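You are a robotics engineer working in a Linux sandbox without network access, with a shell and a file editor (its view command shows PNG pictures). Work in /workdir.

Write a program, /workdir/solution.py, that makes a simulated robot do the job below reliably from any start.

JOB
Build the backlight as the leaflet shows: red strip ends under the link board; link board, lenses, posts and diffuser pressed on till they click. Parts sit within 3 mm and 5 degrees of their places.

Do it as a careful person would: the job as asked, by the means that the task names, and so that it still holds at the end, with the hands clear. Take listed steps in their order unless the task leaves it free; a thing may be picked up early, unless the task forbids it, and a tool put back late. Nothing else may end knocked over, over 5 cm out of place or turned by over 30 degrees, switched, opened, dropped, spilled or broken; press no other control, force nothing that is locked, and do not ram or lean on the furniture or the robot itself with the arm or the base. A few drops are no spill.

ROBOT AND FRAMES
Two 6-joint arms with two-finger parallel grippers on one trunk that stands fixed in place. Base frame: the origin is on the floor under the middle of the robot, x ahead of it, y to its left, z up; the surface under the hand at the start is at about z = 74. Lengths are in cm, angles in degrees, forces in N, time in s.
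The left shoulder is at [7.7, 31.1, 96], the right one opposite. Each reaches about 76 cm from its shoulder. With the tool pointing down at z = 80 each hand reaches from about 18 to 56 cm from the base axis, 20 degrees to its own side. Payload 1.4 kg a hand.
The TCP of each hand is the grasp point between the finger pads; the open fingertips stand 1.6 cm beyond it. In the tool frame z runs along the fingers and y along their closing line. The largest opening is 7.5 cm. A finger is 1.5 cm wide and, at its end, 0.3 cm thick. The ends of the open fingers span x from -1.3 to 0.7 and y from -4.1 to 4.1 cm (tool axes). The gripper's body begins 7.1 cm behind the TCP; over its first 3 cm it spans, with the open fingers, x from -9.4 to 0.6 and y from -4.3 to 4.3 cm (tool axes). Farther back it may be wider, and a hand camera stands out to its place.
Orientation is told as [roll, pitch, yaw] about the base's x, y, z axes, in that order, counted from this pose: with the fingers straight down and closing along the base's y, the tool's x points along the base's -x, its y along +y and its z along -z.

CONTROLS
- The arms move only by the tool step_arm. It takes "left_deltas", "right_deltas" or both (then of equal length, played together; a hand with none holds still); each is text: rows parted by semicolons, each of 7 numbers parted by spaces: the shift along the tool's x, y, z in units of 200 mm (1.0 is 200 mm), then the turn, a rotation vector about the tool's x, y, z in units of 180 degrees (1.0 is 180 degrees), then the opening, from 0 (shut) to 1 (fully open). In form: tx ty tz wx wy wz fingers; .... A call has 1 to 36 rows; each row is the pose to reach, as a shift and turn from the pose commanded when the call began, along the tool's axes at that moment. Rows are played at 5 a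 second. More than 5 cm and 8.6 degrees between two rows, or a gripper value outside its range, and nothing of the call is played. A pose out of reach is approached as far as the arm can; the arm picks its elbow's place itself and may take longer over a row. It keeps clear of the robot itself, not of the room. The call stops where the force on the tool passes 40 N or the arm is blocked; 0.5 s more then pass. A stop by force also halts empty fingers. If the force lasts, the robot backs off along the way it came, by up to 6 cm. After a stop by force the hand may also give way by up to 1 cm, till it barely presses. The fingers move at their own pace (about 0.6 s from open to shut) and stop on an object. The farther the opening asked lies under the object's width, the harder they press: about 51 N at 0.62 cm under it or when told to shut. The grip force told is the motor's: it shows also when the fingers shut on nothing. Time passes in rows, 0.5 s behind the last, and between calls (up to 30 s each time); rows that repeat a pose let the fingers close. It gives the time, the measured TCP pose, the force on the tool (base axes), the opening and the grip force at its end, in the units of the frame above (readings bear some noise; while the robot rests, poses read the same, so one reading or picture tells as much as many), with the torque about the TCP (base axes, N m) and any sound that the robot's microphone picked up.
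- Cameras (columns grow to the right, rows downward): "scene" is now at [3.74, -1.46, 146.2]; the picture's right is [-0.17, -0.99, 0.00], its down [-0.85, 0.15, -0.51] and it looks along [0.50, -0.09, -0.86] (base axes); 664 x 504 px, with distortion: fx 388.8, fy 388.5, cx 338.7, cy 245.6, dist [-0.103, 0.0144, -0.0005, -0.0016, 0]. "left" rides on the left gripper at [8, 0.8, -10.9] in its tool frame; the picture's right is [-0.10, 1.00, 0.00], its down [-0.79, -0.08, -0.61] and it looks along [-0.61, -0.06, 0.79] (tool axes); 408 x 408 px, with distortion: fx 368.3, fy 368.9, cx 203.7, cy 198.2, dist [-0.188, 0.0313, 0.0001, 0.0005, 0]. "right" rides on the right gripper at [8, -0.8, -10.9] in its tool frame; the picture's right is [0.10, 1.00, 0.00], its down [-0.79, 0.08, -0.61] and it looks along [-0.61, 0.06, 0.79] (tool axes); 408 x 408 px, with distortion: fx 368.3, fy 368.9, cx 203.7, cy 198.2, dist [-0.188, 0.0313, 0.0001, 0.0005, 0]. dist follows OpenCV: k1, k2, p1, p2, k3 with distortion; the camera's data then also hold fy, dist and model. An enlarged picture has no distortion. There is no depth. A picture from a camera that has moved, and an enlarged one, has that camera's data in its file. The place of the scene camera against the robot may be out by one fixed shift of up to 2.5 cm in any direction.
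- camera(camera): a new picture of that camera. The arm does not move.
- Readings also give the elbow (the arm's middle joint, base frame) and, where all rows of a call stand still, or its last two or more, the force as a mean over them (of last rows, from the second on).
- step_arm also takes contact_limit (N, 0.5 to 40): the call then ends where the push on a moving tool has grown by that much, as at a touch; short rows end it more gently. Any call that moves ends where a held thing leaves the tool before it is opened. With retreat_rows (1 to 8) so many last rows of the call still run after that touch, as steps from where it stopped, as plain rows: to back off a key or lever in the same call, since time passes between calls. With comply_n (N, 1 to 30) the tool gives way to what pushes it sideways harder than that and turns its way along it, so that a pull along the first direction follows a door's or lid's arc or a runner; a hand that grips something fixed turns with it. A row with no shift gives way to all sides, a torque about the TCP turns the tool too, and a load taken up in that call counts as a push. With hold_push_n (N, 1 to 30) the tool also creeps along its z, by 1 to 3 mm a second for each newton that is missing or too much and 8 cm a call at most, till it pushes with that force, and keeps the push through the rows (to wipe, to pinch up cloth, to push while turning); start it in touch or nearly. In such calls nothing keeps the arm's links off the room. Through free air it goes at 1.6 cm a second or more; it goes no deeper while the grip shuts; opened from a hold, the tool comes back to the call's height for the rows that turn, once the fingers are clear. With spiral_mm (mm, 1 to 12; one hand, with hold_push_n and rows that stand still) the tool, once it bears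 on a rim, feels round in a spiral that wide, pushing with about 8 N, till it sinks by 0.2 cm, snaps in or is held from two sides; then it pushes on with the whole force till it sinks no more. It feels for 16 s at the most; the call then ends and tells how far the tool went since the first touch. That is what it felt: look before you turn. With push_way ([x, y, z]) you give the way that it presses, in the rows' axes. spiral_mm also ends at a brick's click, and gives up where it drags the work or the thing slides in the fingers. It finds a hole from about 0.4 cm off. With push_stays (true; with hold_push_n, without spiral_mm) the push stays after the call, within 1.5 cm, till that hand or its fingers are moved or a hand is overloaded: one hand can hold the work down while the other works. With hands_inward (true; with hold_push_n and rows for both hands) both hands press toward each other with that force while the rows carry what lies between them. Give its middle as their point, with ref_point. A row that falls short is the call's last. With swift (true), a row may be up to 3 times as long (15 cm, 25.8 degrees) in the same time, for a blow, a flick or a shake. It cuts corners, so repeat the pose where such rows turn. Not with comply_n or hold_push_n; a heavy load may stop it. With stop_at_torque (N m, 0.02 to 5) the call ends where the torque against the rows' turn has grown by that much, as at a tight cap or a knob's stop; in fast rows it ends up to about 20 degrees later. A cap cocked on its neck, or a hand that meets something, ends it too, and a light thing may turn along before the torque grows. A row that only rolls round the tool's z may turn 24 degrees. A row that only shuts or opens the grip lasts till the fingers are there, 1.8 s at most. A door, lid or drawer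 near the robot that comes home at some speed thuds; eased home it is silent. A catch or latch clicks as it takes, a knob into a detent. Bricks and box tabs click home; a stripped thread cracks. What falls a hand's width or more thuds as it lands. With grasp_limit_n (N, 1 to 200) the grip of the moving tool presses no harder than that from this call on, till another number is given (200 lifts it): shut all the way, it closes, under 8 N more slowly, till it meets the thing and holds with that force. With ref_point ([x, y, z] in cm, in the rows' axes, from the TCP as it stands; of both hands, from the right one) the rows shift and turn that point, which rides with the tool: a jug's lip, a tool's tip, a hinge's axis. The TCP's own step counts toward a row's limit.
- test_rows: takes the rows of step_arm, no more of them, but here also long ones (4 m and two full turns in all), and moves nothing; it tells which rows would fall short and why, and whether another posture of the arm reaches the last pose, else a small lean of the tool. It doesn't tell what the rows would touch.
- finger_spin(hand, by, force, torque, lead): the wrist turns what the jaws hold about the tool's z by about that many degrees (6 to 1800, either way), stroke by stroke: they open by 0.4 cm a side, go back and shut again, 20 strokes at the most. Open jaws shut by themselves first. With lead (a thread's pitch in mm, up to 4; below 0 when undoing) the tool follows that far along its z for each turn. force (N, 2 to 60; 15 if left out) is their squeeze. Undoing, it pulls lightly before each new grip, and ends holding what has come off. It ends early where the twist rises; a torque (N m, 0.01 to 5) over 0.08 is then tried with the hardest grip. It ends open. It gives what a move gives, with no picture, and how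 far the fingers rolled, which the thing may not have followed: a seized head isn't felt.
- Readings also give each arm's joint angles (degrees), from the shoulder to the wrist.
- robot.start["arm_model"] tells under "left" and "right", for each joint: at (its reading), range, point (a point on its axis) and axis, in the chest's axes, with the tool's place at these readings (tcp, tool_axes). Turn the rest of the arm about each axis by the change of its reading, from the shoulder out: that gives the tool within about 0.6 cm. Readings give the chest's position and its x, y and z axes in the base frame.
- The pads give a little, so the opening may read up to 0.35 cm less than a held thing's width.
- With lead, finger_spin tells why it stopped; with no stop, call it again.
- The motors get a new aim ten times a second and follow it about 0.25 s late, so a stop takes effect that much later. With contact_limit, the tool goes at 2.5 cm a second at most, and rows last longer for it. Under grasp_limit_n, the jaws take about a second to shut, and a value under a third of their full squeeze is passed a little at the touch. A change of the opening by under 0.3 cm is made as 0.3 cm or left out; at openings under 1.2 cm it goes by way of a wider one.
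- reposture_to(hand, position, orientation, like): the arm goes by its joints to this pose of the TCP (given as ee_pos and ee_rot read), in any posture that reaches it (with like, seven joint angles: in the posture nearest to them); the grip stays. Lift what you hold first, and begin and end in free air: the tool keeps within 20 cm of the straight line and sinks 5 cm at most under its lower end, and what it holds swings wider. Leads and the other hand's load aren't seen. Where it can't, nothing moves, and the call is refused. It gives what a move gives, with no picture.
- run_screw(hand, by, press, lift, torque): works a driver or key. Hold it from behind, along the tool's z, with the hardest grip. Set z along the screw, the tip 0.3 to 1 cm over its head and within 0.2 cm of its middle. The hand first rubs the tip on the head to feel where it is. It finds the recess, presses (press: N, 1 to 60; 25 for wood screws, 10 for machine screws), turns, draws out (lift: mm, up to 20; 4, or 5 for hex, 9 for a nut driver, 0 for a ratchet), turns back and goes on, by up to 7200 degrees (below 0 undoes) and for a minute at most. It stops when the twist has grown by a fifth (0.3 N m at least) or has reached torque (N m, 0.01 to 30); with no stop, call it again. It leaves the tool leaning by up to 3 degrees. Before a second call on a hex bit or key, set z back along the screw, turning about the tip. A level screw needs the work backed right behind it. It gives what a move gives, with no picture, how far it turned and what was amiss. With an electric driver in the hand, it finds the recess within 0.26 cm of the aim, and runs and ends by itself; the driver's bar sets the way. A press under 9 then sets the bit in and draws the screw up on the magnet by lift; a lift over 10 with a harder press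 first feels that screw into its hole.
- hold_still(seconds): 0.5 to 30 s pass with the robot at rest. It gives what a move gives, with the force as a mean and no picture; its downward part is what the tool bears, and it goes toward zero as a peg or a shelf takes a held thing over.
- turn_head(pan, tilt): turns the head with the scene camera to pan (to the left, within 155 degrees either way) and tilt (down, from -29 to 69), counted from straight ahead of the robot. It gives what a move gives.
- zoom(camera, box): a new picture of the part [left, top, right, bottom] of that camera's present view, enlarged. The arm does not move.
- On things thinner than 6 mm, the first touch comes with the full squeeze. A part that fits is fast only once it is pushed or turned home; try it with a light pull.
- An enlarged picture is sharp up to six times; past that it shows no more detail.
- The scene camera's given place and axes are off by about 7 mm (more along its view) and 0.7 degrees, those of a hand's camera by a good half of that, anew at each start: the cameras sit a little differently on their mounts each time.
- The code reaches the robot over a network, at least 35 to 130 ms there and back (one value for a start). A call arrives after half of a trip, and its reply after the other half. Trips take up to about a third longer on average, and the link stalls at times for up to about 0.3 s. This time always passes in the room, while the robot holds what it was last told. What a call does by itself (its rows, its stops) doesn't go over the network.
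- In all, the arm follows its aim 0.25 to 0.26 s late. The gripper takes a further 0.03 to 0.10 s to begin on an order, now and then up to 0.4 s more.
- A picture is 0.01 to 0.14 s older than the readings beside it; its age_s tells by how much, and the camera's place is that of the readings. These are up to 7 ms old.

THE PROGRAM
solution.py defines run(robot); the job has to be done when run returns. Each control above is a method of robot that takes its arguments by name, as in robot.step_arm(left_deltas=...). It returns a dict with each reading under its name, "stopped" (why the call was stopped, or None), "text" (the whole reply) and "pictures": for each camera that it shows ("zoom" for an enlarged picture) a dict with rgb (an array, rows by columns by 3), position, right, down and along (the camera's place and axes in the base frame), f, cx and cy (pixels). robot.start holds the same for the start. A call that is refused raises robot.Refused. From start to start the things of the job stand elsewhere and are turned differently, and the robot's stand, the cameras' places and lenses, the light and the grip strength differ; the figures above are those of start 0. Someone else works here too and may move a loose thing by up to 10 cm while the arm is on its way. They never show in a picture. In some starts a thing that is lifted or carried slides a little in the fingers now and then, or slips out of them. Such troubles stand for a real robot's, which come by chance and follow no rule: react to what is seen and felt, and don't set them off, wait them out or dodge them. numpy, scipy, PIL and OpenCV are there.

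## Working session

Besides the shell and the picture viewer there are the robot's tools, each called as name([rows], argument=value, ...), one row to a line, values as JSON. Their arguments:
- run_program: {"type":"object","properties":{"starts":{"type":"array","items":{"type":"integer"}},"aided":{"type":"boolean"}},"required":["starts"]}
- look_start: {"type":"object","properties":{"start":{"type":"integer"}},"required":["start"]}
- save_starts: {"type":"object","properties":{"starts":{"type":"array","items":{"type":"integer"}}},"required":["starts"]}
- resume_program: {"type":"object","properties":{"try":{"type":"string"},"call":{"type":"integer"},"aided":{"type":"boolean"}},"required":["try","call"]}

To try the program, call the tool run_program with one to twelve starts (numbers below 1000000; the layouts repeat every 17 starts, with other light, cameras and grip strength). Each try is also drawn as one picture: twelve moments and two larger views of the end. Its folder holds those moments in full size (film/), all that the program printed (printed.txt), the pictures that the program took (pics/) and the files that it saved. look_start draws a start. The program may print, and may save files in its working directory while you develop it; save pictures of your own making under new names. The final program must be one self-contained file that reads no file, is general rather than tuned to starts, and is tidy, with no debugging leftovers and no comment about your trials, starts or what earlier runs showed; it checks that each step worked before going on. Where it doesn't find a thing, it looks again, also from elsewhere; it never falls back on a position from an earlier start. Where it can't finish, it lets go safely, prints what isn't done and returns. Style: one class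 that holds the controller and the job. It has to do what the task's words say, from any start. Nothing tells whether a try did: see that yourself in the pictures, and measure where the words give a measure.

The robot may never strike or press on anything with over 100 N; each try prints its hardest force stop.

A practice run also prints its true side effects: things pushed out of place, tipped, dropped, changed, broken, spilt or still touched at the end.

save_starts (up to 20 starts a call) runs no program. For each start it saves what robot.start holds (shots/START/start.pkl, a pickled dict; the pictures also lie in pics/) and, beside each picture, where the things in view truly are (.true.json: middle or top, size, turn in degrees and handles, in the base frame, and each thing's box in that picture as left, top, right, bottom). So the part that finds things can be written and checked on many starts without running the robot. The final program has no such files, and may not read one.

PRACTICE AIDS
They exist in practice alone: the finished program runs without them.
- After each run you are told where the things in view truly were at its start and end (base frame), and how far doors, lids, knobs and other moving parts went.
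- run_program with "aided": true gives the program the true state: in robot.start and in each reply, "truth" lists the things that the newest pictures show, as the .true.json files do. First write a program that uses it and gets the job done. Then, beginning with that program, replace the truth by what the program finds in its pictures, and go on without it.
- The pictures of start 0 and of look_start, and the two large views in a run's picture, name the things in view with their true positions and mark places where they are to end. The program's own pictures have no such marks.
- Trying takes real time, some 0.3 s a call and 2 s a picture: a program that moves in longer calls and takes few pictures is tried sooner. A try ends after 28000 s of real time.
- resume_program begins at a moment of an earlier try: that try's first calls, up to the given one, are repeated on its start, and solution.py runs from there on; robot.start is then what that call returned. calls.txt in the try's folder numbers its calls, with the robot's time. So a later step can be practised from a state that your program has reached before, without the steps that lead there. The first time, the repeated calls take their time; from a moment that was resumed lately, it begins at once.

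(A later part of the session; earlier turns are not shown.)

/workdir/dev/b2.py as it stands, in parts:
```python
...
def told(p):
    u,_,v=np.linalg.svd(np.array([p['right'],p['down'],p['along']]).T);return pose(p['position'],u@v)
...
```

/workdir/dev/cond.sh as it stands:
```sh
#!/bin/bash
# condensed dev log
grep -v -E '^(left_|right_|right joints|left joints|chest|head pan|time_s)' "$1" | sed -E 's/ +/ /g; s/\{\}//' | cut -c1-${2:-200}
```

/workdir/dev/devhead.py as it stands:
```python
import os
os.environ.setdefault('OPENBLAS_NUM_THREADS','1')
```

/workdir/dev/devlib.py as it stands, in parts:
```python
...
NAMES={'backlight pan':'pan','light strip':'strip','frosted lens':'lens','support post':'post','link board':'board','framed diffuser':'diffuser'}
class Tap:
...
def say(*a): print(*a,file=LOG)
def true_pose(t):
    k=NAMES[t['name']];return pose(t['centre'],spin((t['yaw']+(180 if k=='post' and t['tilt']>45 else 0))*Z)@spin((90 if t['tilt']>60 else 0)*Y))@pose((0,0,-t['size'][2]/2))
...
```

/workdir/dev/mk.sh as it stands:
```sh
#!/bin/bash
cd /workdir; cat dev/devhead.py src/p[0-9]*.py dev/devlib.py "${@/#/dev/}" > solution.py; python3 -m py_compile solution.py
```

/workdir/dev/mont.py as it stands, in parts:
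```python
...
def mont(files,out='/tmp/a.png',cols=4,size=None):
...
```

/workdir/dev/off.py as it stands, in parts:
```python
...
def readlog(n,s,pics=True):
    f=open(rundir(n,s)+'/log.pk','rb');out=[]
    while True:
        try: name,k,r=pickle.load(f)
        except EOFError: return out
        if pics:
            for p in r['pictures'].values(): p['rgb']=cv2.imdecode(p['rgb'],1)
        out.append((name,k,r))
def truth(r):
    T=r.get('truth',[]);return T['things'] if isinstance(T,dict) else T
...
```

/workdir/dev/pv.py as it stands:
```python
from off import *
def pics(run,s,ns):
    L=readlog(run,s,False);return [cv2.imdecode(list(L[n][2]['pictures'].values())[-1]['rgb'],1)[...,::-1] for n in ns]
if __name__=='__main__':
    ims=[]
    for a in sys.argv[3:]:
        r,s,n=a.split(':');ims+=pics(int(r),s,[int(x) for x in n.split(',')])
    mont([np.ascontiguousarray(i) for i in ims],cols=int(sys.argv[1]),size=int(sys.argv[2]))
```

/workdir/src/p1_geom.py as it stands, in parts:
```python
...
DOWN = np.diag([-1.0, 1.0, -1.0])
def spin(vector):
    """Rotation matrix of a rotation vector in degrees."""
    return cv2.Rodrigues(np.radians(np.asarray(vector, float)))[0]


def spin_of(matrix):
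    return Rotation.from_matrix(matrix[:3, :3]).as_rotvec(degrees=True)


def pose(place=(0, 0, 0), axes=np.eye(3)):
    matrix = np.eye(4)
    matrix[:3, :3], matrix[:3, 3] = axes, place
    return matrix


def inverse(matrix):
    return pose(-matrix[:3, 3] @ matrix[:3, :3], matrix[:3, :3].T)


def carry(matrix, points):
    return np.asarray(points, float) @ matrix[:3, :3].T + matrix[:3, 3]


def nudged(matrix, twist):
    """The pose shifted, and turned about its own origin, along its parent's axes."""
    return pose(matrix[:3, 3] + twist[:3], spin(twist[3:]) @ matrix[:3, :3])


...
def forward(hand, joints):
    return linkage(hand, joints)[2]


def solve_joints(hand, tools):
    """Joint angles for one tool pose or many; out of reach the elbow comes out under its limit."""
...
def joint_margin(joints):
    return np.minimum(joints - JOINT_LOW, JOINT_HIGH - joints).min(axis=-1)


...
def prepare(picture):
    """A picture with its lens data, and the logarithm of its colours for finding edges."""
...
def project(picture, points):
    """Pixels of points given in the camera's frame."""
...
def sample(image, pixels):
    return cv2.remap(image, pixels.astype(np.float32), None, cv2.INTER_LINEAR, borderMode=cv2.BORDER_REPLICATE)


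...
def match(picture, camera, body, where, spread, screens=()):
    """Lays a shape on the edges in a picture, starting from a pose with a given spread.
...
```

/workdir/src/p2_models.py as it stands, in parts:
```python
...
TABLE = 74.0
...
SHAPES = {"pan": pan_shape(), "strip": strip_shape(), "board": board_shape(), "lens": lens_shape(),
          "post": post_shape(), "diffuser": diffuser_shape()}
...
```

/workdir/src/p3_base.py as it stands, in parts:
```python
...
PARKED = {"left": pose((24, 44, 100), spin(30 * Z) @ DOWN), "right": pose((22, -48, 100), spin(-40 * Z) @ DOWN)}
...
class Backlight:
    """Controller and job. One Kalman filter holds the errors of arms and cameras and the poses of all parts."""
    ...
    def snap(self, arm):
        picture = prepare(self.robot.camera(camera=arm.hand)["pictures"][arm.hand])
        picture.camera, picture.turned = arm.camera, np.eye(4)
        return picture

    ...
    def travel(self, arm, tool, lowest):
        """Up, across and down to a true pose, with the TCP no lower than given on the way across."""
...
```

View /tmp/a.png

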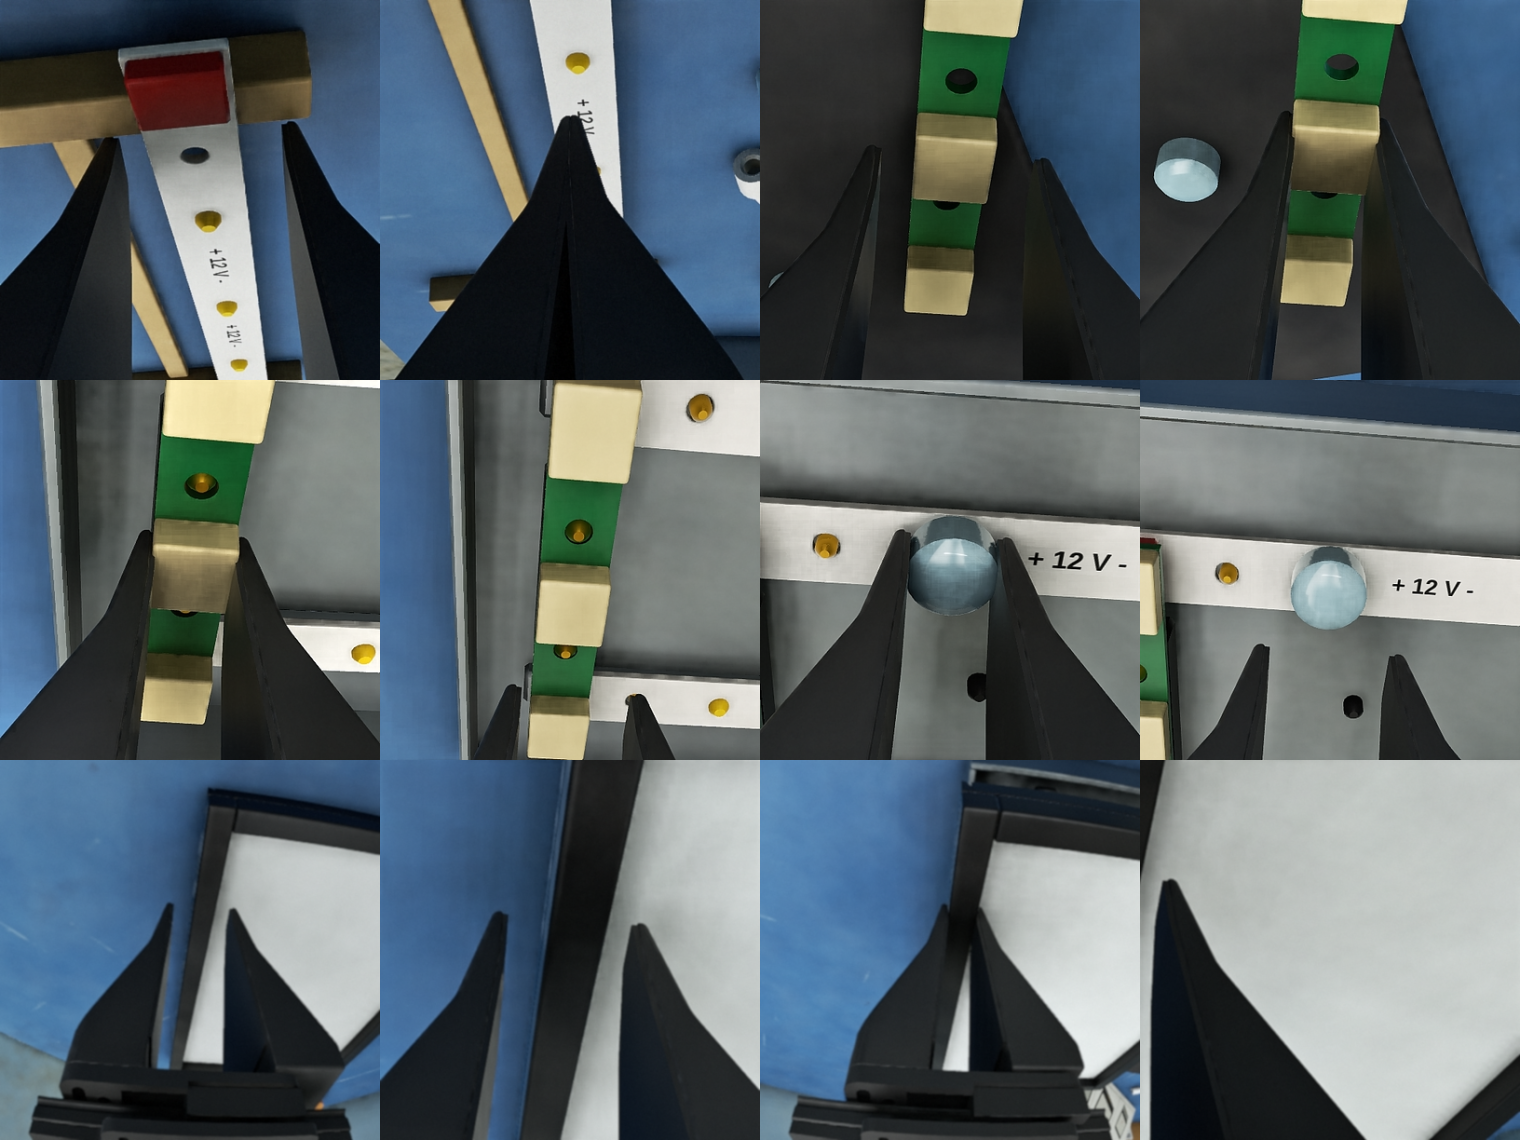

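```bash
cd /workdir
cat >> src/p1_geom.py <<'E'


def from_above(pictures, camera, low, high, cell=0.1):
    """Pictures of one camera, redrawn as if it looked straight down: a plan of the table between two corners."""
    axes = np.diag([1.0, -1.0, -1.0])
    size = np.ceil((np.array(high) - low) / cell).astype(int)
    spots = np.stack(np.meshgrid(low[0] + cell * np.arange(size[0]), high[1] - cell * np.arange(size[1]), TABLE), -1)[:, :, 0]
    rays = carry(inverse(camera), spots)
    rgb, depth = np.zeros((*size[::-1], 3), np.float32), np.zeros(size[::-1])
    for picture in pictures:
        pixels = project(picture, rays)
        inward = np.minimum(pixels, picture.size - 1 - pixels).min(axis=-1) * (abs(rays[..., :2]).max(axis=-1) < rays[..., 2])
        better = inward > depth
        rgb[better], depth[better] = sample(picture.rgb, pixels)[better], inward[better]
    x, y, z = camera[:3, 3]
    plan = prepare({"rgb": rgb, "position": (x, y, z), "right": X, "down": -Y, "along": -Z,
                    "f": (z - TABLE) / cell, "cx": (x - low[0]) / cell, "cy": (high[1] - y) / cell})
    plan.turned, plan.spots, plan.seen, plan.cell = pose(axes=camera[:3, :3].T @ axes), spots, depth > 0, cell
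    return plan
E
cd dev; cat > d1.py <<'E'
from off import *
def tiles(run,s):
    L=readlog(run,s);i=[k for k,e in enumerate(L) if e[0]=='camera' and e[1].get('camera')=='scene'][0]
    return [prepare(e[2]['pictures']['zoom']) for e in L[i+1:i+7]],truth(L[i][2]),L
if __name__=='__main__':
    ims=[]
    for s in (0,3,5,9,10,13,15):
        P,T,L=tiles(9,s);t0=time.time();p=from_above(P,P[0].told,(14,-78),(84,66));print(s,time.time()-t0,P[0].told[:3,3],[q.rgb.mean().round() for q in P])
        ims.append(np.ascontiguousarray(np.rot90(p.rgb.astype(np.uint8)[...,::-1])))
    mont(ims,cols=2,size=860)
E
python3 d1.py
```

```text
0 0.9363608360290527 [  4.04  -0.02 146.37] [np.float32(124.0), np.float32(138.0), np.float32(123.0), np.float32(96.0), np.float32(112.0), np.float32(109.0)]
3 0.8700847625732422 [  4.06  -0.01 146.39] [np.float32(126.0), np.float32(155.0), np.float32(152.0), np.float32(109.0), np.float32(115.0), np.float32(115.0)]
5 0.8363392353057861 [  4.05  -0.01 146.38] [np.float32(100.0), np.float32(132.0), np.float32(126.0), np.float32(91.0), np.float32(92.0), np.float32(116.0)]
9 0.8049721717834473 [  4.04  -0.02 146.37] [np.float32(113.0), np.float32(121.0), np.float32(110.0), np.float32(91.0), np.float32(101.0), np.float32(114.0)]
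10 0.8183586597442627 [  4.05  -0.01 146.39] [np.float32(118.0), np.float32(143.0), np.float32(134.0), np.float32(104.0), np.float32(108.0), np.float32(132.0)]
13 0.8455641269683838 [  4.02  -0.02 146.35] [np.float32(110.0), np.float32(122.0), np.float32(136.0), np.float32(93.0), np.float32(97.0), np.float32(117.0)]
15 0.8103458881378174 [  4.04   0.   146.37] [np.float32(111.0), np.float32(128.0), np.float32(130.0), np.float32(90.0), np.float32(98.0), np.float32(118.0)]
```

View /tmp/a.png

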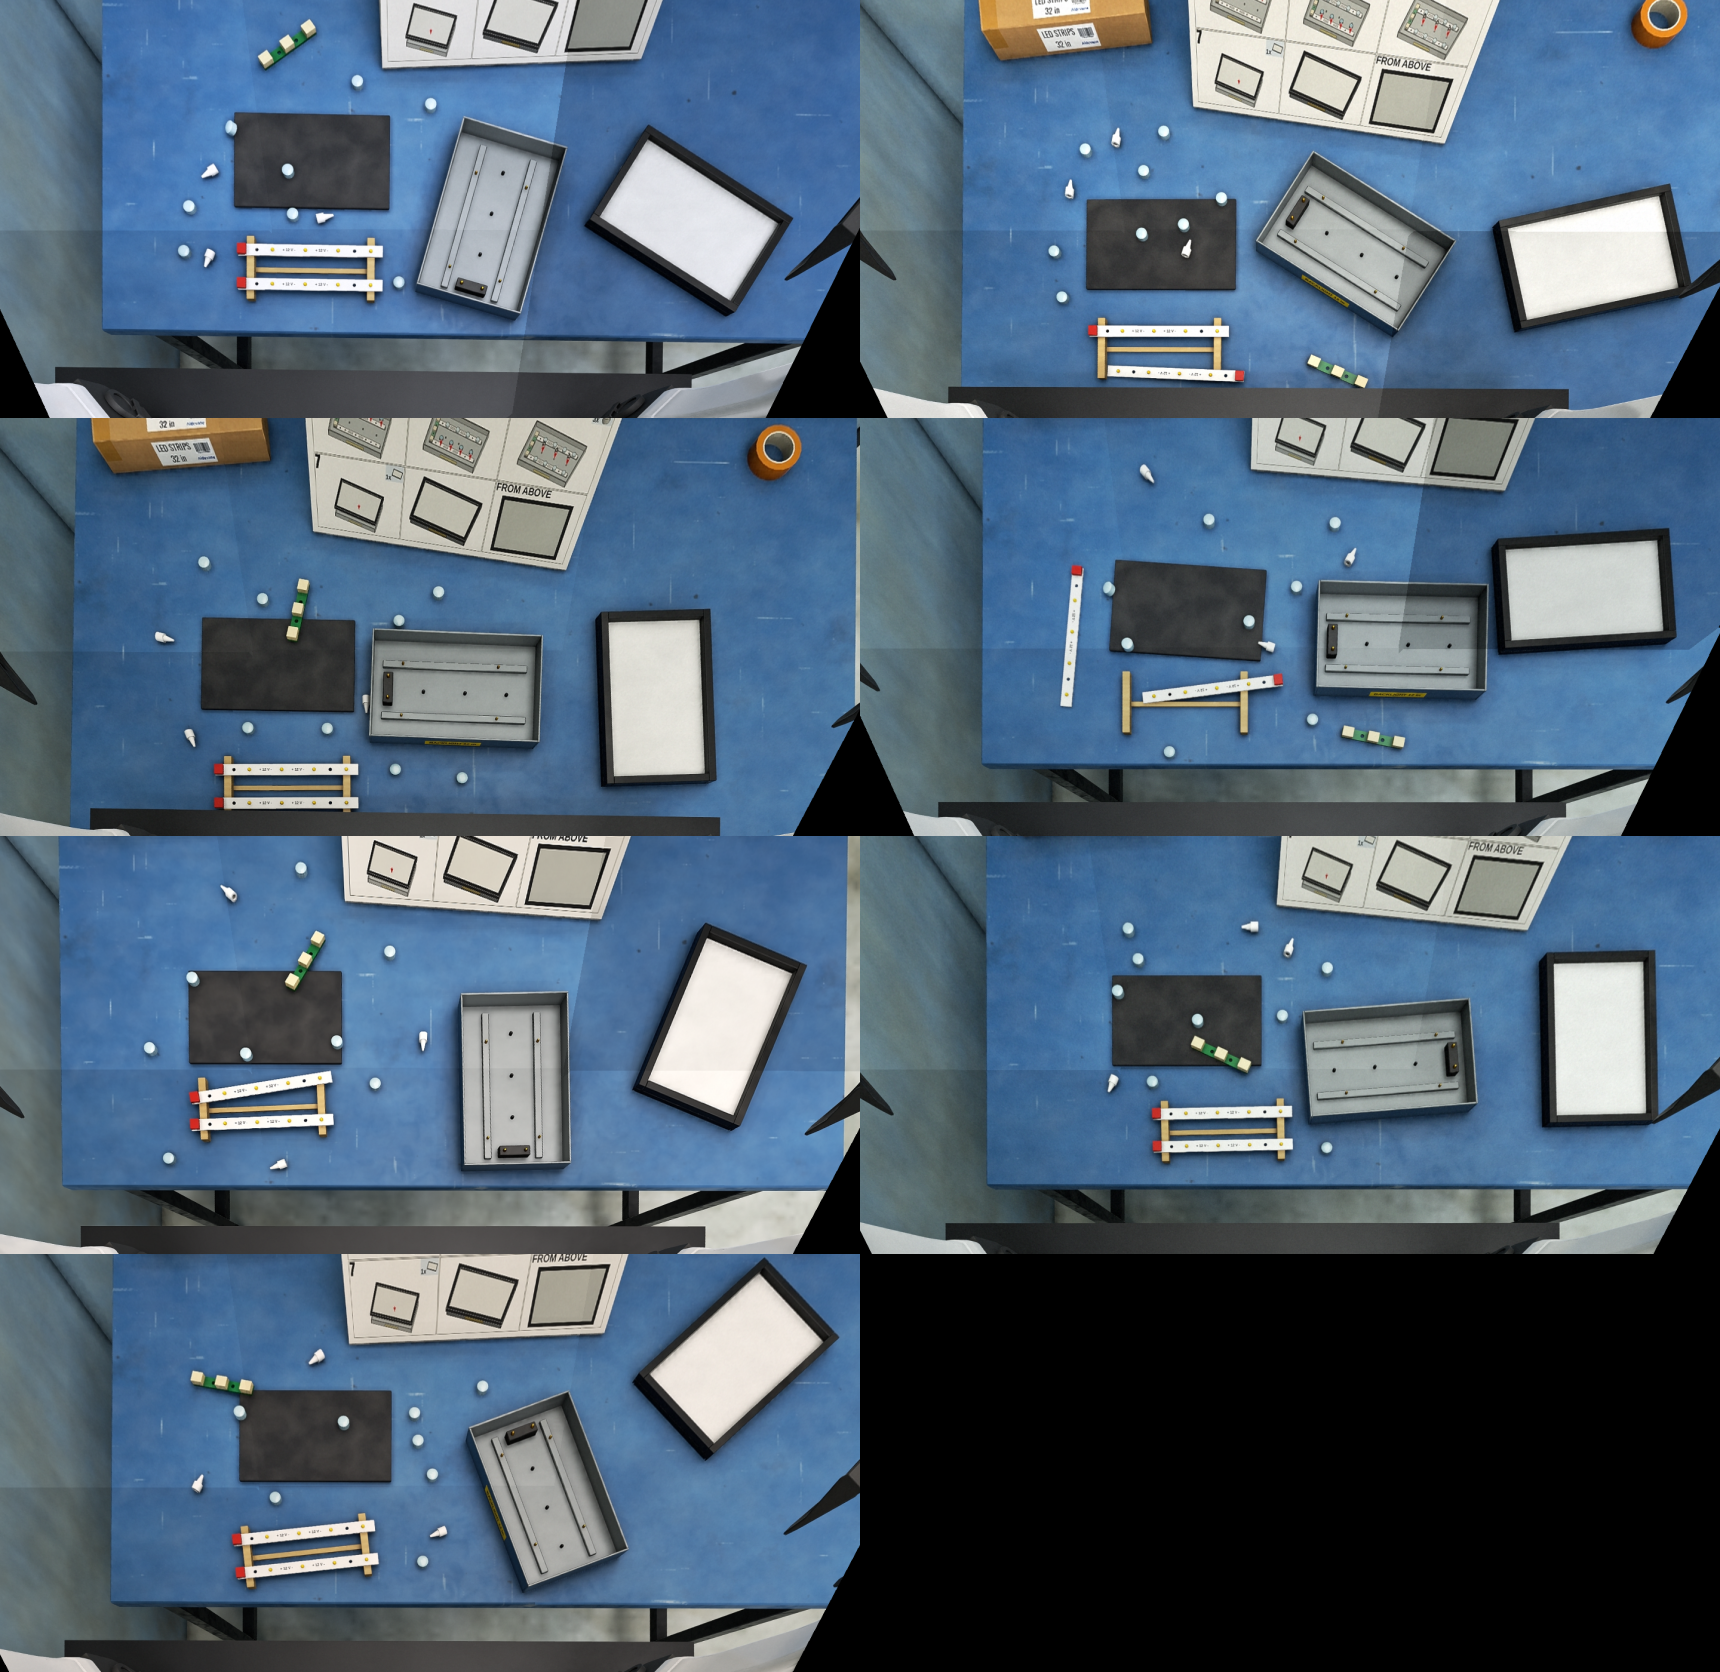

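```bash
cd /workdir; python3 - <<'E'
s=open('src/p1_geom.py').read()
i=s.index('def from_above')
s=s[:i]+'''def balanced(picture):
    """A picture's colours, scaled so that the blue table always looks the same."""
    red, green, blue = picture.rgb[::4, ::4].reshape(-1, 3).T
    table = (blue > 1.25 * green) & (green > 1.3 * red) & (blue > 70)
    if table.mean() < 0.04:
        return picture.rgb
    colour = np.median([red[table], green[table], blue[table]], axis=1)
    return picture.rgb * np.float32(110 / colour[1] * ((0.55, 1, 1.55) / (colour / colour[1])) ** 0.35)


def from_above(pictures, camera, low, high, cell=0.1):
    """Pictures of one camera, redrawn as if it looked straight down: a plan of the table between two corners."""
    axes = np.diag([1.0, -1.0, -1.0])
    size = np.ceil((np.array(high) - low) / cell).astype(int)
    spots = np.dstack(np.broadcast_arrays(low[0] + cell * np.arange(size[0]), high[1] - cell * np.arange(size[1])[:, None], TABLE))
    rays = carry(inverse(camera), spots[::4, ::4])
    knots = np.dstack(np.meshgrid(np.arange(size[0]), np.arange(size[1]))) / 4
    rgb, total = np.zeros((*size[::-1], 3), np.float32), np.zeros(size[::-1], np.float32)
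    for picture in pictures:
        pixels = sample(project(picture, rays).astype(np.float32), knots)
        weight = np.clip(np.minimum(pixels, picture.size - 1 - pixels).min(axis=-1), 0, 30).astype(np.float32)
        weight[-4:] = weight[:, -4:] = 0
        rgb += sample(balanced(picture), pixels) * weight[..., None]
        total += weight
    x, y, z = camera[:3, 3]
    plan = prepare({"rgb": rgb / np.maximum(total, 1e-6)[..., None], "position": (x, y, z), "right": X, "down": -Y,
                    "along": -Z, "f": (z - TABLE) / cell, "cx": (x - low[0]) / cell, "cy": (high[1] - y) / cell})
    plan.turned, plan.spots, plan.seen, plan.cell = pose(axes=camera[:3, :3].T @ axes), spots, total > 0, cell
    return plan
'''
open('src/p1_geom.py','w').write(s)
E
cd dev; cat > d2.py <<'E'
from d1 import *
R={}
for s in (0,3,5,9,10,13,15):
    P,T,L=tiles(9,s);cam=P[0].told;p=from_above(P,cam,(14,-78),(84,66))
    raw=P[1].rgb.reshape(-1,3);m=(raw[:,2]>1.25*raw[:,1])&(raw[:,1]>1.3*raw[:,0]);print(s,np.median(raw[m],0))
    pan=[t for t in T if 'pan' in t['name']][0];W=true_pose(pan)
    f=match(p,p.told,SHAPES['pan'],W,np.diag([1.2,1.2,1.2,.6,.6,.6])**2);M=nudged(W,f.twist)@inverse(W);print('  ',f.share,f.twist)
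    def col(k,W,pts):
        u=project(p,carry(inverse(p.told)@M@W,np.array(pts,float)));R.setdefault(k,[]).extend(sample(p.rgb,u[None])[0])
    for t in T:
        if t['name'] not in NAMES or t['tilt'] not in(0,90): continue
        k=NAMES[t['name']];W=true_pose(t)
        if k=='pan': col('floor',W,[(x,y,.4) for x in(-7,-2,5) for y in(-2,2)]);col('socket',W,[(-10.8,0,1.8)])
        if k=='lens': col(k,W,[(0,0,1),(.3,0,1),(-.3,0,1)]);col('lensside',W,[(W[:3,:3].T@[-.9,0,0])+[0,0,.4]])
        if k=='post': col(k,W,[(0,0,.6),(0,0,1.6)])
        if k=='strip': col('strip',W,[(x,0,.2) for x in(-7.2,5.7,8.3)]);col('red',W,[(-10.8,0,.7)])
        if k=='board': col('green',W,[(.4,2.5,.3),(-.4,-2.5,.3)]);col('beige',W,[(0,0,1.1),(0,4.2,1.1)])
        if k=='diffuser': col('sheet',W,[(x,y,1.1) for x in(-7,5) for y in(-2,2)]);col('rim',W,[(0,8.3,2),(0,-8.3,2)])
    for t in T:
        if 'rest' in t['name']:
            W=pose(t['centre'],spin(t['yaw']*Z));print('  ',t);col('wood',W,[(x,y,.6) for x in(-9.6,9.6) for y in (0,-4.5,4.5)])
    b=p.rgb[200:1200,150:500].reshape(-1,3);b=b[(b[:,2]>1.25*b[:,1])&(b[:,1]>1.3*b[:,0])];R.setdefault('table',[]).extend(b[::200])
for k,v in R.items():
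    v=np.array(v)+1;print('%-9s'%k,'G',np.percentile(v[:,1],[2,50,98]).round(),'R/G',np.percentile(v[:,0]/v[:,1],[2,50,98]),'B/G',np.percentile(v[:,2]/v[:,1],[2,50,98]))
P,T,L=tiles(9,9);p=from_above(P,P[0].told,(26,-5),(46,30),.025);cv2.imwrite('/tmp/a.png',np.rot90(np.clip(p.rgb,0,255).astype(np.uint8)[...,::-1]))
E
python3 d2.py
```

```text
0 [ 79. 125. 181.]
   0.9973901115344829 [ 2.36  2.34  1.55  0.73 -0.7  -0.69]
3 [ 84. 130. 178.]
   0.9964093357271095 [ 0.13 -0.5   0.3  -0.69 -0.1  -0.56]
5 [ 68. 107. 147.]
   0.9886482845088953 [-0.98 -1.96  0.82  0.45  0.31 -1.01]
9 [ 72. 118. 164.]
   0.9871477698295693 [ 0.54  0.21  0.62  0.06  0.28 -0.3 ]
10 [ 85. 127. 173.]
   1.0 [ 0.04  0.17  0.81  0.3  -0.66  0.28]
13 [ 68. 111. 154.]
   0.9826990045704941 [ 0.58  0.31 -0.43 -0.12 -0.12  0.44]
15 [ 75. 112. 154.]
   0.9929716819222828 [ 0.11  1.94  0.69  0.1   0.2  -0.48]
floor     G [149. 166. 178.] R/G [0.88 0.9  0.93] B/G [1.02 1.03 1.07]
socket    G [59. 66. 79.] R/G [0.92 0.94 0.97] B/G [0.98 1.01 1.06]
strip     G [222. 241. 264.] R/G [0.92 0.94 0.98] B/G [0.99 1.02 1.05]
red       G [41. 46. 53.] R/G [3.65 4.6  4.84] B/G [0.84 0.86 0.93]
green     G [105. 133. 141.] R/G [0.27 0.48 0.62] B/G [0.57 0.68 0.76]
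beige     G [207. 213. 232.] R/G [0.93 0.97 0.99] B/G [0.87 0.89 0.91]
lens      G [204. 223. 246.] R/G [0.84 0.87 0.91] B/G [1.03 1.05 1.09]
lensside  G [ 43.  94. 193.] R/G [0.58 0.72 0.85] B/G [1.06 1.19 1.45]
post      G [179. 226. 275.] R/G [0.92 0.95 0.98] B/G [0.99 1.03 1.05]
sheet     G [216. 230. 259.] R/G [0.93 0.95 0.97] B/G [1.   1.01 1.04]
rim       G [36. 45. 59.] R/G [0.89 0.93 0.99] B/G [0.96 1.01 1.06]
table     G [ 35. 112. 129.] R/G [0.54 0.62 0.68] B/G [1.34 1.43 1.56]
```

View /tmp/a.png

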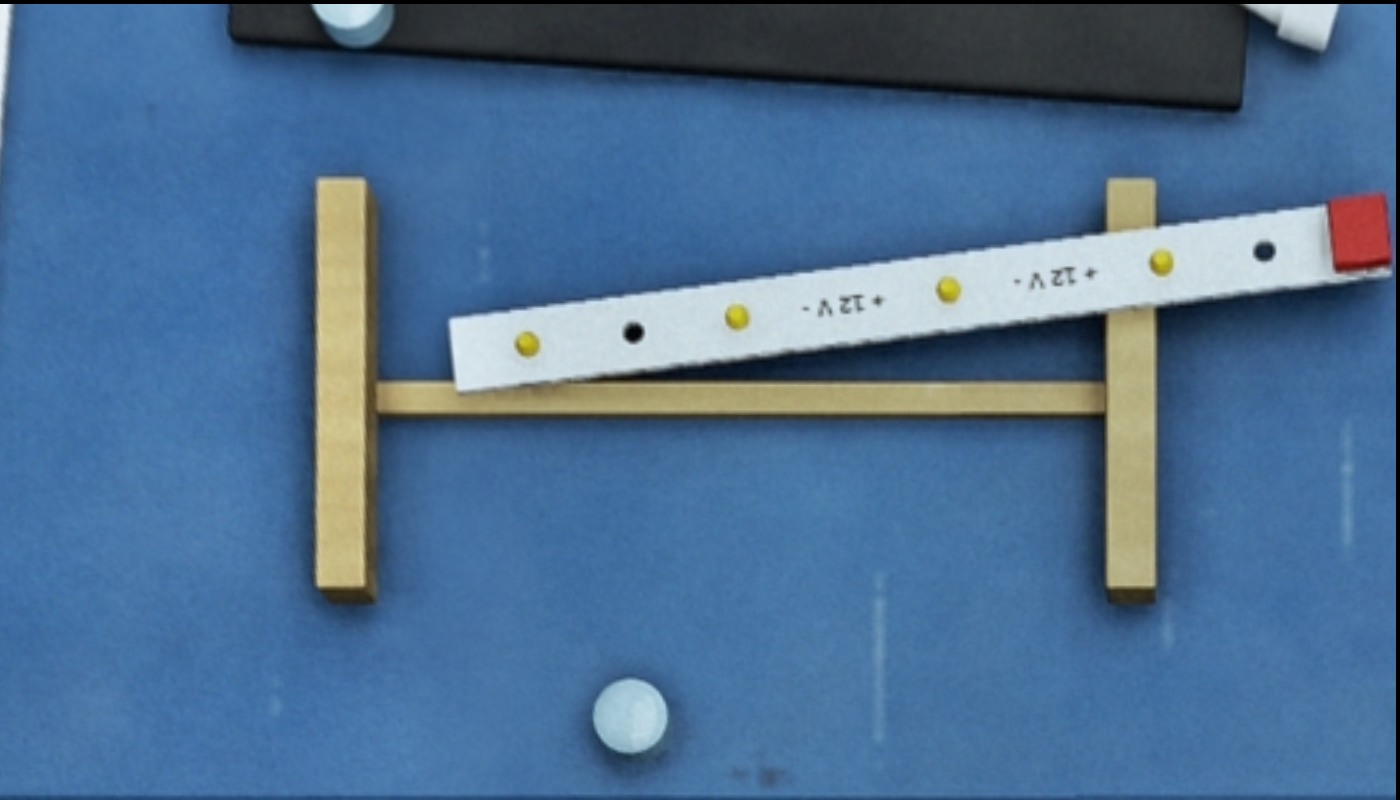

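```bash
cd /workdir; cat > dev/e7.py <<'E'
def run(robot):
    r=Tap(robot);d=Backlight(r)
    try:
        for h,y in (('left',15),('right',-12)):
            a=d.arms[h];back=inverse(forward(h,a.aim))
            for z in (75.7,81):
              for yaw,lean in ((90,0),(-90,0),(0,0),(90,20),(-90,20),(90,-20),(-90,-20),(0,-20),(45,0),(-45,0)):
                R=spin(yaw*Z)@spin(-lean*Y)@DOWN;xs=np.arange(30,15,-.5);T=np.array([pose((x,y,z),R) for x in xs]);m=joint_margin(solve_joints(h,T))
                if m[0]<0: continue
                text=';'.join(' '.join('%.5f'%v for v in (*(back@t)[:3,3]/20,*spin_of(back@t)/180,.4)) for t in T)
                o=r.test_rows(**{h+'_deltas':text})
                say(h,z,yaw,lean,'ik ok to',xs[m>0].min(),o['text'][:330].replace('\n',' '))
        d.travel(d.arms['left'],PARKED['left'],95)
        a=d.arms['right'];d.travel(a,pose((30,-10,92),spin(70*Z)@DOWN),92)
        a=d.arms['left'];d.travel(a,pose((32,22,100),spin(-60*Z)@spin(-65*Y)@DOWN),98);d.snap(a)
        r.turn_head(pan=0,tilt=68);r.camera(camera='scene')
    except Exception: say(traceback.format_exc());print('EXC')
E
dev/mk.sh e7.py
```

```text
(no output)
```

run_program(starts=[5], aided=true)

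```text
start 5: the program ran to its end; ended at 15 s after 40 calls; force stops 0; side effects: none; picture: runs/011_start5/film.png
truly, at the start (base frame, cm): backlight pan middle [38.2, -7.8, 75.6], turned -91.0 degrees; light strip middle [19.6, 19.0, 75.6], turned -89.0 degrees; light strip middle [25.0, 19.1, 75.6], turned -89.0 degrees; link board middle [51.0, 17.7, 75.0], turned 80.0 degrees; frosted lens middle [53.0, 23.6, 74.5], turned -76.0 degrees; frosted lens middle [25.5, 1.6, 74.5], turned -151.0 degrees; frosted lens middle [54.7, -5.1, 74.5], turned -29.0 degrees; frosted lens middle [24.3, -9.3, 74.5], turned 10.0 degrees; frosted lens middle [49.8, 1.3, 74.5], turned 169.0 degrees; frosted lens middle [32.0, 25.7, 74.5], turned -161.0 degrees; frosted lens middle [32.0, 12.8, 74.5], turned 8.0 degrees; support post middle [30.0, 34.8, 74.6], turned 22.0 degrees; support post middle [36.1, 6.5, 74.6], turned -88.0 degrees; support post middle [46.3, 39.3, 74.6], turned 77.0 degrees; framed diffuser middle [37.6, -40.7, 75.0], turned -177.0 degrees; strip rest middle [22.3, 19.1, 74.6], turned -89.0 degrees
truly, at the end (base frame, cm): backlight pan middle [38.2, -7.8, 75.6], turned -91.0 degrees; light strip middle [19.6, 19.0, 75.6], turned -89.0 degrees; light strip middle [25.0, 19.1, 75.6], turned -89.0 degrees; link board middle [51.0, 17.7, 75.0], turned 80.0 degrees; frosted lens middle [53.0, 23.6, 74.5], turned -76.0 degrees; frosted lens middle [25.5, 1.6, 74.5], turned -151.0 degrees; frosted lens middle [54.7, -5.1, 74.5], turned -29.0 degrees; frosted lens middle [24.3, -9.3, 74.5], turned 10.0 degrees; frosted lens middle [49.8, 1.3, 74.5], turned 169.0 degrees; frosted lens middle [32.0, 25.7, 74.5], turned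 -161.0 degrees; frosted lens middle [32.0, 12.8, 74.5], turned 8.0 degrees; frosted lens middle [58.8, 33.2, 74.5], turned 128.0 degrees; support post middle [30.0, 34.8, 74.6], turned 22.0 degrees; support post middle [36.1, 6.5, 74.6], turned -88.0 degrees; framed diffuser middle [37.6, -40.7, 75.0], turned -177.0 degrees; strip rest middle [22.3, 19.1, 74.6], turned -89.0 degrees
```

```bash
cd /workdir; cut -c1-250 runs/011_start5/dev.txt | head -40; ls runs/011_start5/pics
```

```text
left 75.7 90 0 ik ok to 26.0 left hand would fall short: row 11, 12, 13, 14, 15, 16, 17, 18, 19, 20, 21, 22, 23, 24, 25, 26, 27, 28, 29, 30 (row 11: joint 6 at its end (1 is at the shoulder); short by 0.6 cm and 0.0 degrees; no clear posture reaches 
left 75.7 -90 0 ik ok to 15.5 left hand would fall short: row 16, 17, 18, 19, 20, 21, 22, 23, 24, 25, 26, 27, 28, 29, 30 (row 16: the arm would meet the robot's body; short by 0.3 cm and 0.0 degrees; no clear posture reaches the last pose from here)
left 75.7 0 0 ik ok to 15.5 left hand would fall short: row 28, 29, 30 (row 28: the arm would meet the robot's body; short by 0.7 cm and 0.0 degrees; no clear posture reaches the last pose from here; it does with the tool turned by [0.0, 30.0, 0.0] d
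left 75.7 -90 20 ik ok to 15.5 left hand would fall short: row 16, 17, 18, 19, 20, 21, 22, 23, 24, 25, 26, 27, 28, 29, 30 (row 16: the arm would meet the robot's body; short by 0.3 cm and 0.0 degrees; no clear posture reaches the last pose from here)
left 75.7 90 -20 ik ok to 16.5 left hand would fall short: row 16, 17, 18, 19, 20, 21, 22, 23, 24, 25, 26, 27, 28, 29, 30 (row 16: the arm would meet the robot's body; short by 0.3 cm and 0.0 degrees; no clear posture reaches the last pose from here)
left 75.7 -90 -20 ik ok to 15.5 left hand would fall short: row 16, 17, 18, 19, 20, 21, 22, 23, 24, 25, 26, 27, 28, 29, 30 (row 16: the arm would meet the robot's body; short by 0.3 cm and 0.0 degrees; no clear posture reaches the last pose from here
left 75.7 0 -20 ik ok to 15.5 left hand would fall short: row 30 (row 30: the arm would meet the robot's body; short by 0.3 cm and 0.0 degrees; no clear posture reaches the last pose from here; it does with the tool turned by [-10.0, 11.0, 4.0] degre
left 75.7 45 0 ik ok to 15.5 left hand would fall short: row 20, 21, 22, 23, 24, 25, 26, 27, 28, 29, 30 (row 20: the arm would meet the robot's body; short by 0.7 cm and 0.0 degrees; no clear posture reaches the last pose from here)
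left 75.7 -45 0 ik ok to 15.5 left hand would fall short: row 19, 20, 21, 22, 23, 24, 25, 26, 27, 28, 29, 30 (row 19: the arm would meet the robot's body; short by 0.4 cm and 0.0 degrees; no clear posture reaches the last pose from here)
left 81 90 0 ik ok to 26.0 left hand would fall short: row 11, 12, 13, 14, 15, 16, 17, 18, 19, 20, 21, 22, 23, 24, 25, 26, 27, 28, 29, 30 (row 11: joint 6 at its end (1 is at the shoulder); short by 0.6 cm and 0.0 degrees; no clear posture reaches th
left 81 -90 0 ik ok to 15.5 left hand would fall short: row 17, 18, 19, 20, 21, 22, 23, 24, 25, 26, 27, 28, 29, 30 (row 17: the arm would meet the robot's body; short by 0.4 cm and 0.0 degrees; no clear posture reaches the last pose from here)
left 81 0 0 ik ok to 15.5 left hand would fall short: row 28, 29, 30 (row 28: the arm would meet the robot's body; short by 0.7 cm and 0.0 degrees; no clear posture reaches the last pose from here)
left 81 -90 20 ik ok to 15.5 left hand would fall short: row 17, 18, 19, 20, 21, 22, 23, 24, 25, 26, 27, 28, 29, 30 (row 17: the arm would meet the robot's body; short by 0.6 cm and 0.0 degrees; no clear posture reaches the last pose from here)
left 81 90 -20 ik ok to 16.5 left hand would fall short: row 16, 17, 18, 19, 20, 21, 22, 23, 24, 25, 26, 27, 28, 29, 30 (row 16: the arm would meet the robot's body; short by 0.3 cm and 0.0 degrees; no clear posture reaches the last pose from here)
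left 81 -90 -20 ik ok to 15.5 left hand would fall short: row 16, 17, 18, 19, 20, 21, 22, 23, 24, 25, 26, 27, 28, 29, 30 (row 16: the arm would meet the robot's body; short by 0.3 cm and 0.0 degrees; no clear posture reaches the last pose from here)
left 81 0 -20 ik ok to 15.5 left hand would fall short: row 27, 28, 29, 30 (row 27: the arm would meet the robot's body; short by 0.6 cm and 0.0 degrees; no clear posture reaches the last pose from here)
left 81 45 0 ik ok to 15.5 left hand would fall short: row 20, 21, 22, 23, 24, 25, 26, 27, 28, 29, 30 (row 20: the arm would meet the robot's body; short by 0.6 cm and 0.0 degrees; no clear posture reaches the last pose from here)
left 81 -45 0 ik ok to 15.5 left hand would fall short: row 20, 21, 22, 23, 24, 25, 26, 27, 28, 29, 30 (row 20: the arm would meet the robot's body; short by 0.6 cm and 0.0 degrees; no clear posture reaches the last pose from here)
right 75.7 90 0 ik ok to 15.5 right hand would fall short: row 16, 17, 18, 19, 20, 21, 22, 23, 24, 25, 26, 27, 28, 29, 30 (row 16: the arm would meet the robot's body; short by 0.3 cm and 0.0 degrees; no clear posture reaches the last pose from here)
right 75.7 0 0 ik ok to 15.5 right hand would fall short: row 28, 29, 30 (row 28: the arm would meet the robot's body; short by 0.7 cm and 0.0 degrees; no clear posture reaches the last pose from here; it does with the tool turned by [0.0, 30.0, 0.0]
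right 75.7 90 20 ik ok to 15.5 right hand would fall short: row 16, 17, 18, 19, 20, 21, 22, 23, 24, 25, 26, 27, 28, 29, 30 (row 16: the arm would meet the robot's body; short by 0.3 cm and 0.0 degrees; no clear posture reaches the last pose from here
right 75.7 90 -20 ik ok to 15.5 right hand would fall short: row 16, 17, 18, 19, 20, 21, 22, 23, 24, 25, 26, 27, 28, 29, 30 (row 16: the arm would meet the robot's body; short by 0.3 cm and 0.0 degrees; no clear posture reaches the last pose from her
right 75.7 -90 -20 ik ok to 22.5 right hand would fall short: row 17, 18, 19, 20, 21, 22, 23, 24, 25, 26, 27, 28, 29, 30 (row 17: the arm would meet the robot's body; short by 0.8 cm and 0.0 degrees; no clear posture reaches the last pose from here)
right 75.7 0 -20 ik ok to 15.5 right hand would fall short: row 30 (row 30: the arm would meet the robot's body; short by 0.3 cm and 0.0 degrees; no clear posture reaches the last pose from here; it does with the tool turned by [-10.0, 11.0, 4.0] deg
right 75.7 45 0 ik ok to 15.5 right hand would fall short: row 19, 20, 21, 22, 23, 24, 25, 26, 27, 28, 29, 30 (row 19: the arm would meet the robot's body; short by 0.4 cm and 0.0 degrees; no clear posture reaches the last pose from here)
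right 75.7 -45 0 ik ok to 15.5 right hand would fall short: row 20, 21, 22, 23, 24, 25, 26, 27, 28, 29, 30 (row 20: the arm would meet the robot's body; short by 0.7 cm and 0.0 degrees; no clear posture reaches the last pose from here)
right 81 90 0 ik ok to 15.5 right hand would fall short: row 17, 18, 19, 20, 21, 22, 23, 24, 25, 26, 27, 28, 29, 30 (row 17: the arm would meet the robot's body; short by 0.4 cm and 0.0 degrees; no clear posture reaches the last pose from here)
right 81 0 0 ik ok to 15.5 right hand would fall short: row 28, 29, 30 (row 28: the arm would meet the robot's body; short by 0.6 cm and 0.0 degrees; no clear posture reaches the last pose from here)
right 81 90 20 ik ok to 15.5 right hand would fall short: row 17, 18, 19, 20, 21, 22, 23, 24, 25, 26, 27, 28, 29, 30 (row 17: the arm would meet the robot's body; short by 0.6 cm and 0.0 degrees; no clear posture reaches the last pose from here)
right 81 90 -20 ik ok to 15.5 right hand would fall short: row 16, 17, 18, 19, 20, 21, 22, 23, 24, 25, 26, 27, 28, 29, 30 (row 16: the arm would meet the robot's body; short by 0.3 cm and 0.0 degrees; no clear posture reaches the last pose from here)
right 81 -90 -20 ik ok to 22.5 right hand would fall short: row 17, 18, 19, 20, 21, 22, 23, 24, 25, 26, 27, 28, 29, 30 (row 17: the arm would meet the robot's body; short by 0.8 cm and 0.0 degrees; no clear posture reaches the last pose from here)
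right 81 0 -20 ik ok to 15.5 right hand would fall short: row 27, 28, 29, 30 (row 27: the arm would meet the robot's body; short by 0.6 cm and 0.0 degrees; no clear posture reaches the last pose from here)
right 81 45 0 ik ok to 15.5 right hand would fall short: row 20, 21, 22, 23, 24, 25, 26, 27, 28, 29, 30 (row 20: the arm would meet the robot's body; short by 0.5 cm and 0.0 degrees; no clear posture reaches the last pose from here)
right 81 -45 0 ik ok to 15.5 right hand would fall short: row 20, 21, 22, 23, 24, 25, 26, 27, 28, 29, 30 (row 20: the arm would meet the robot's body; short by 0.5 cm and 0.0 degrees; no clear posture reaches the last pose from here)
000_left.json
000_left.png
000_right.json
000_right.png
000_scene.json
000_scene.png
040_left.json
040_left.png
042_scene.json
042_scene.png
```

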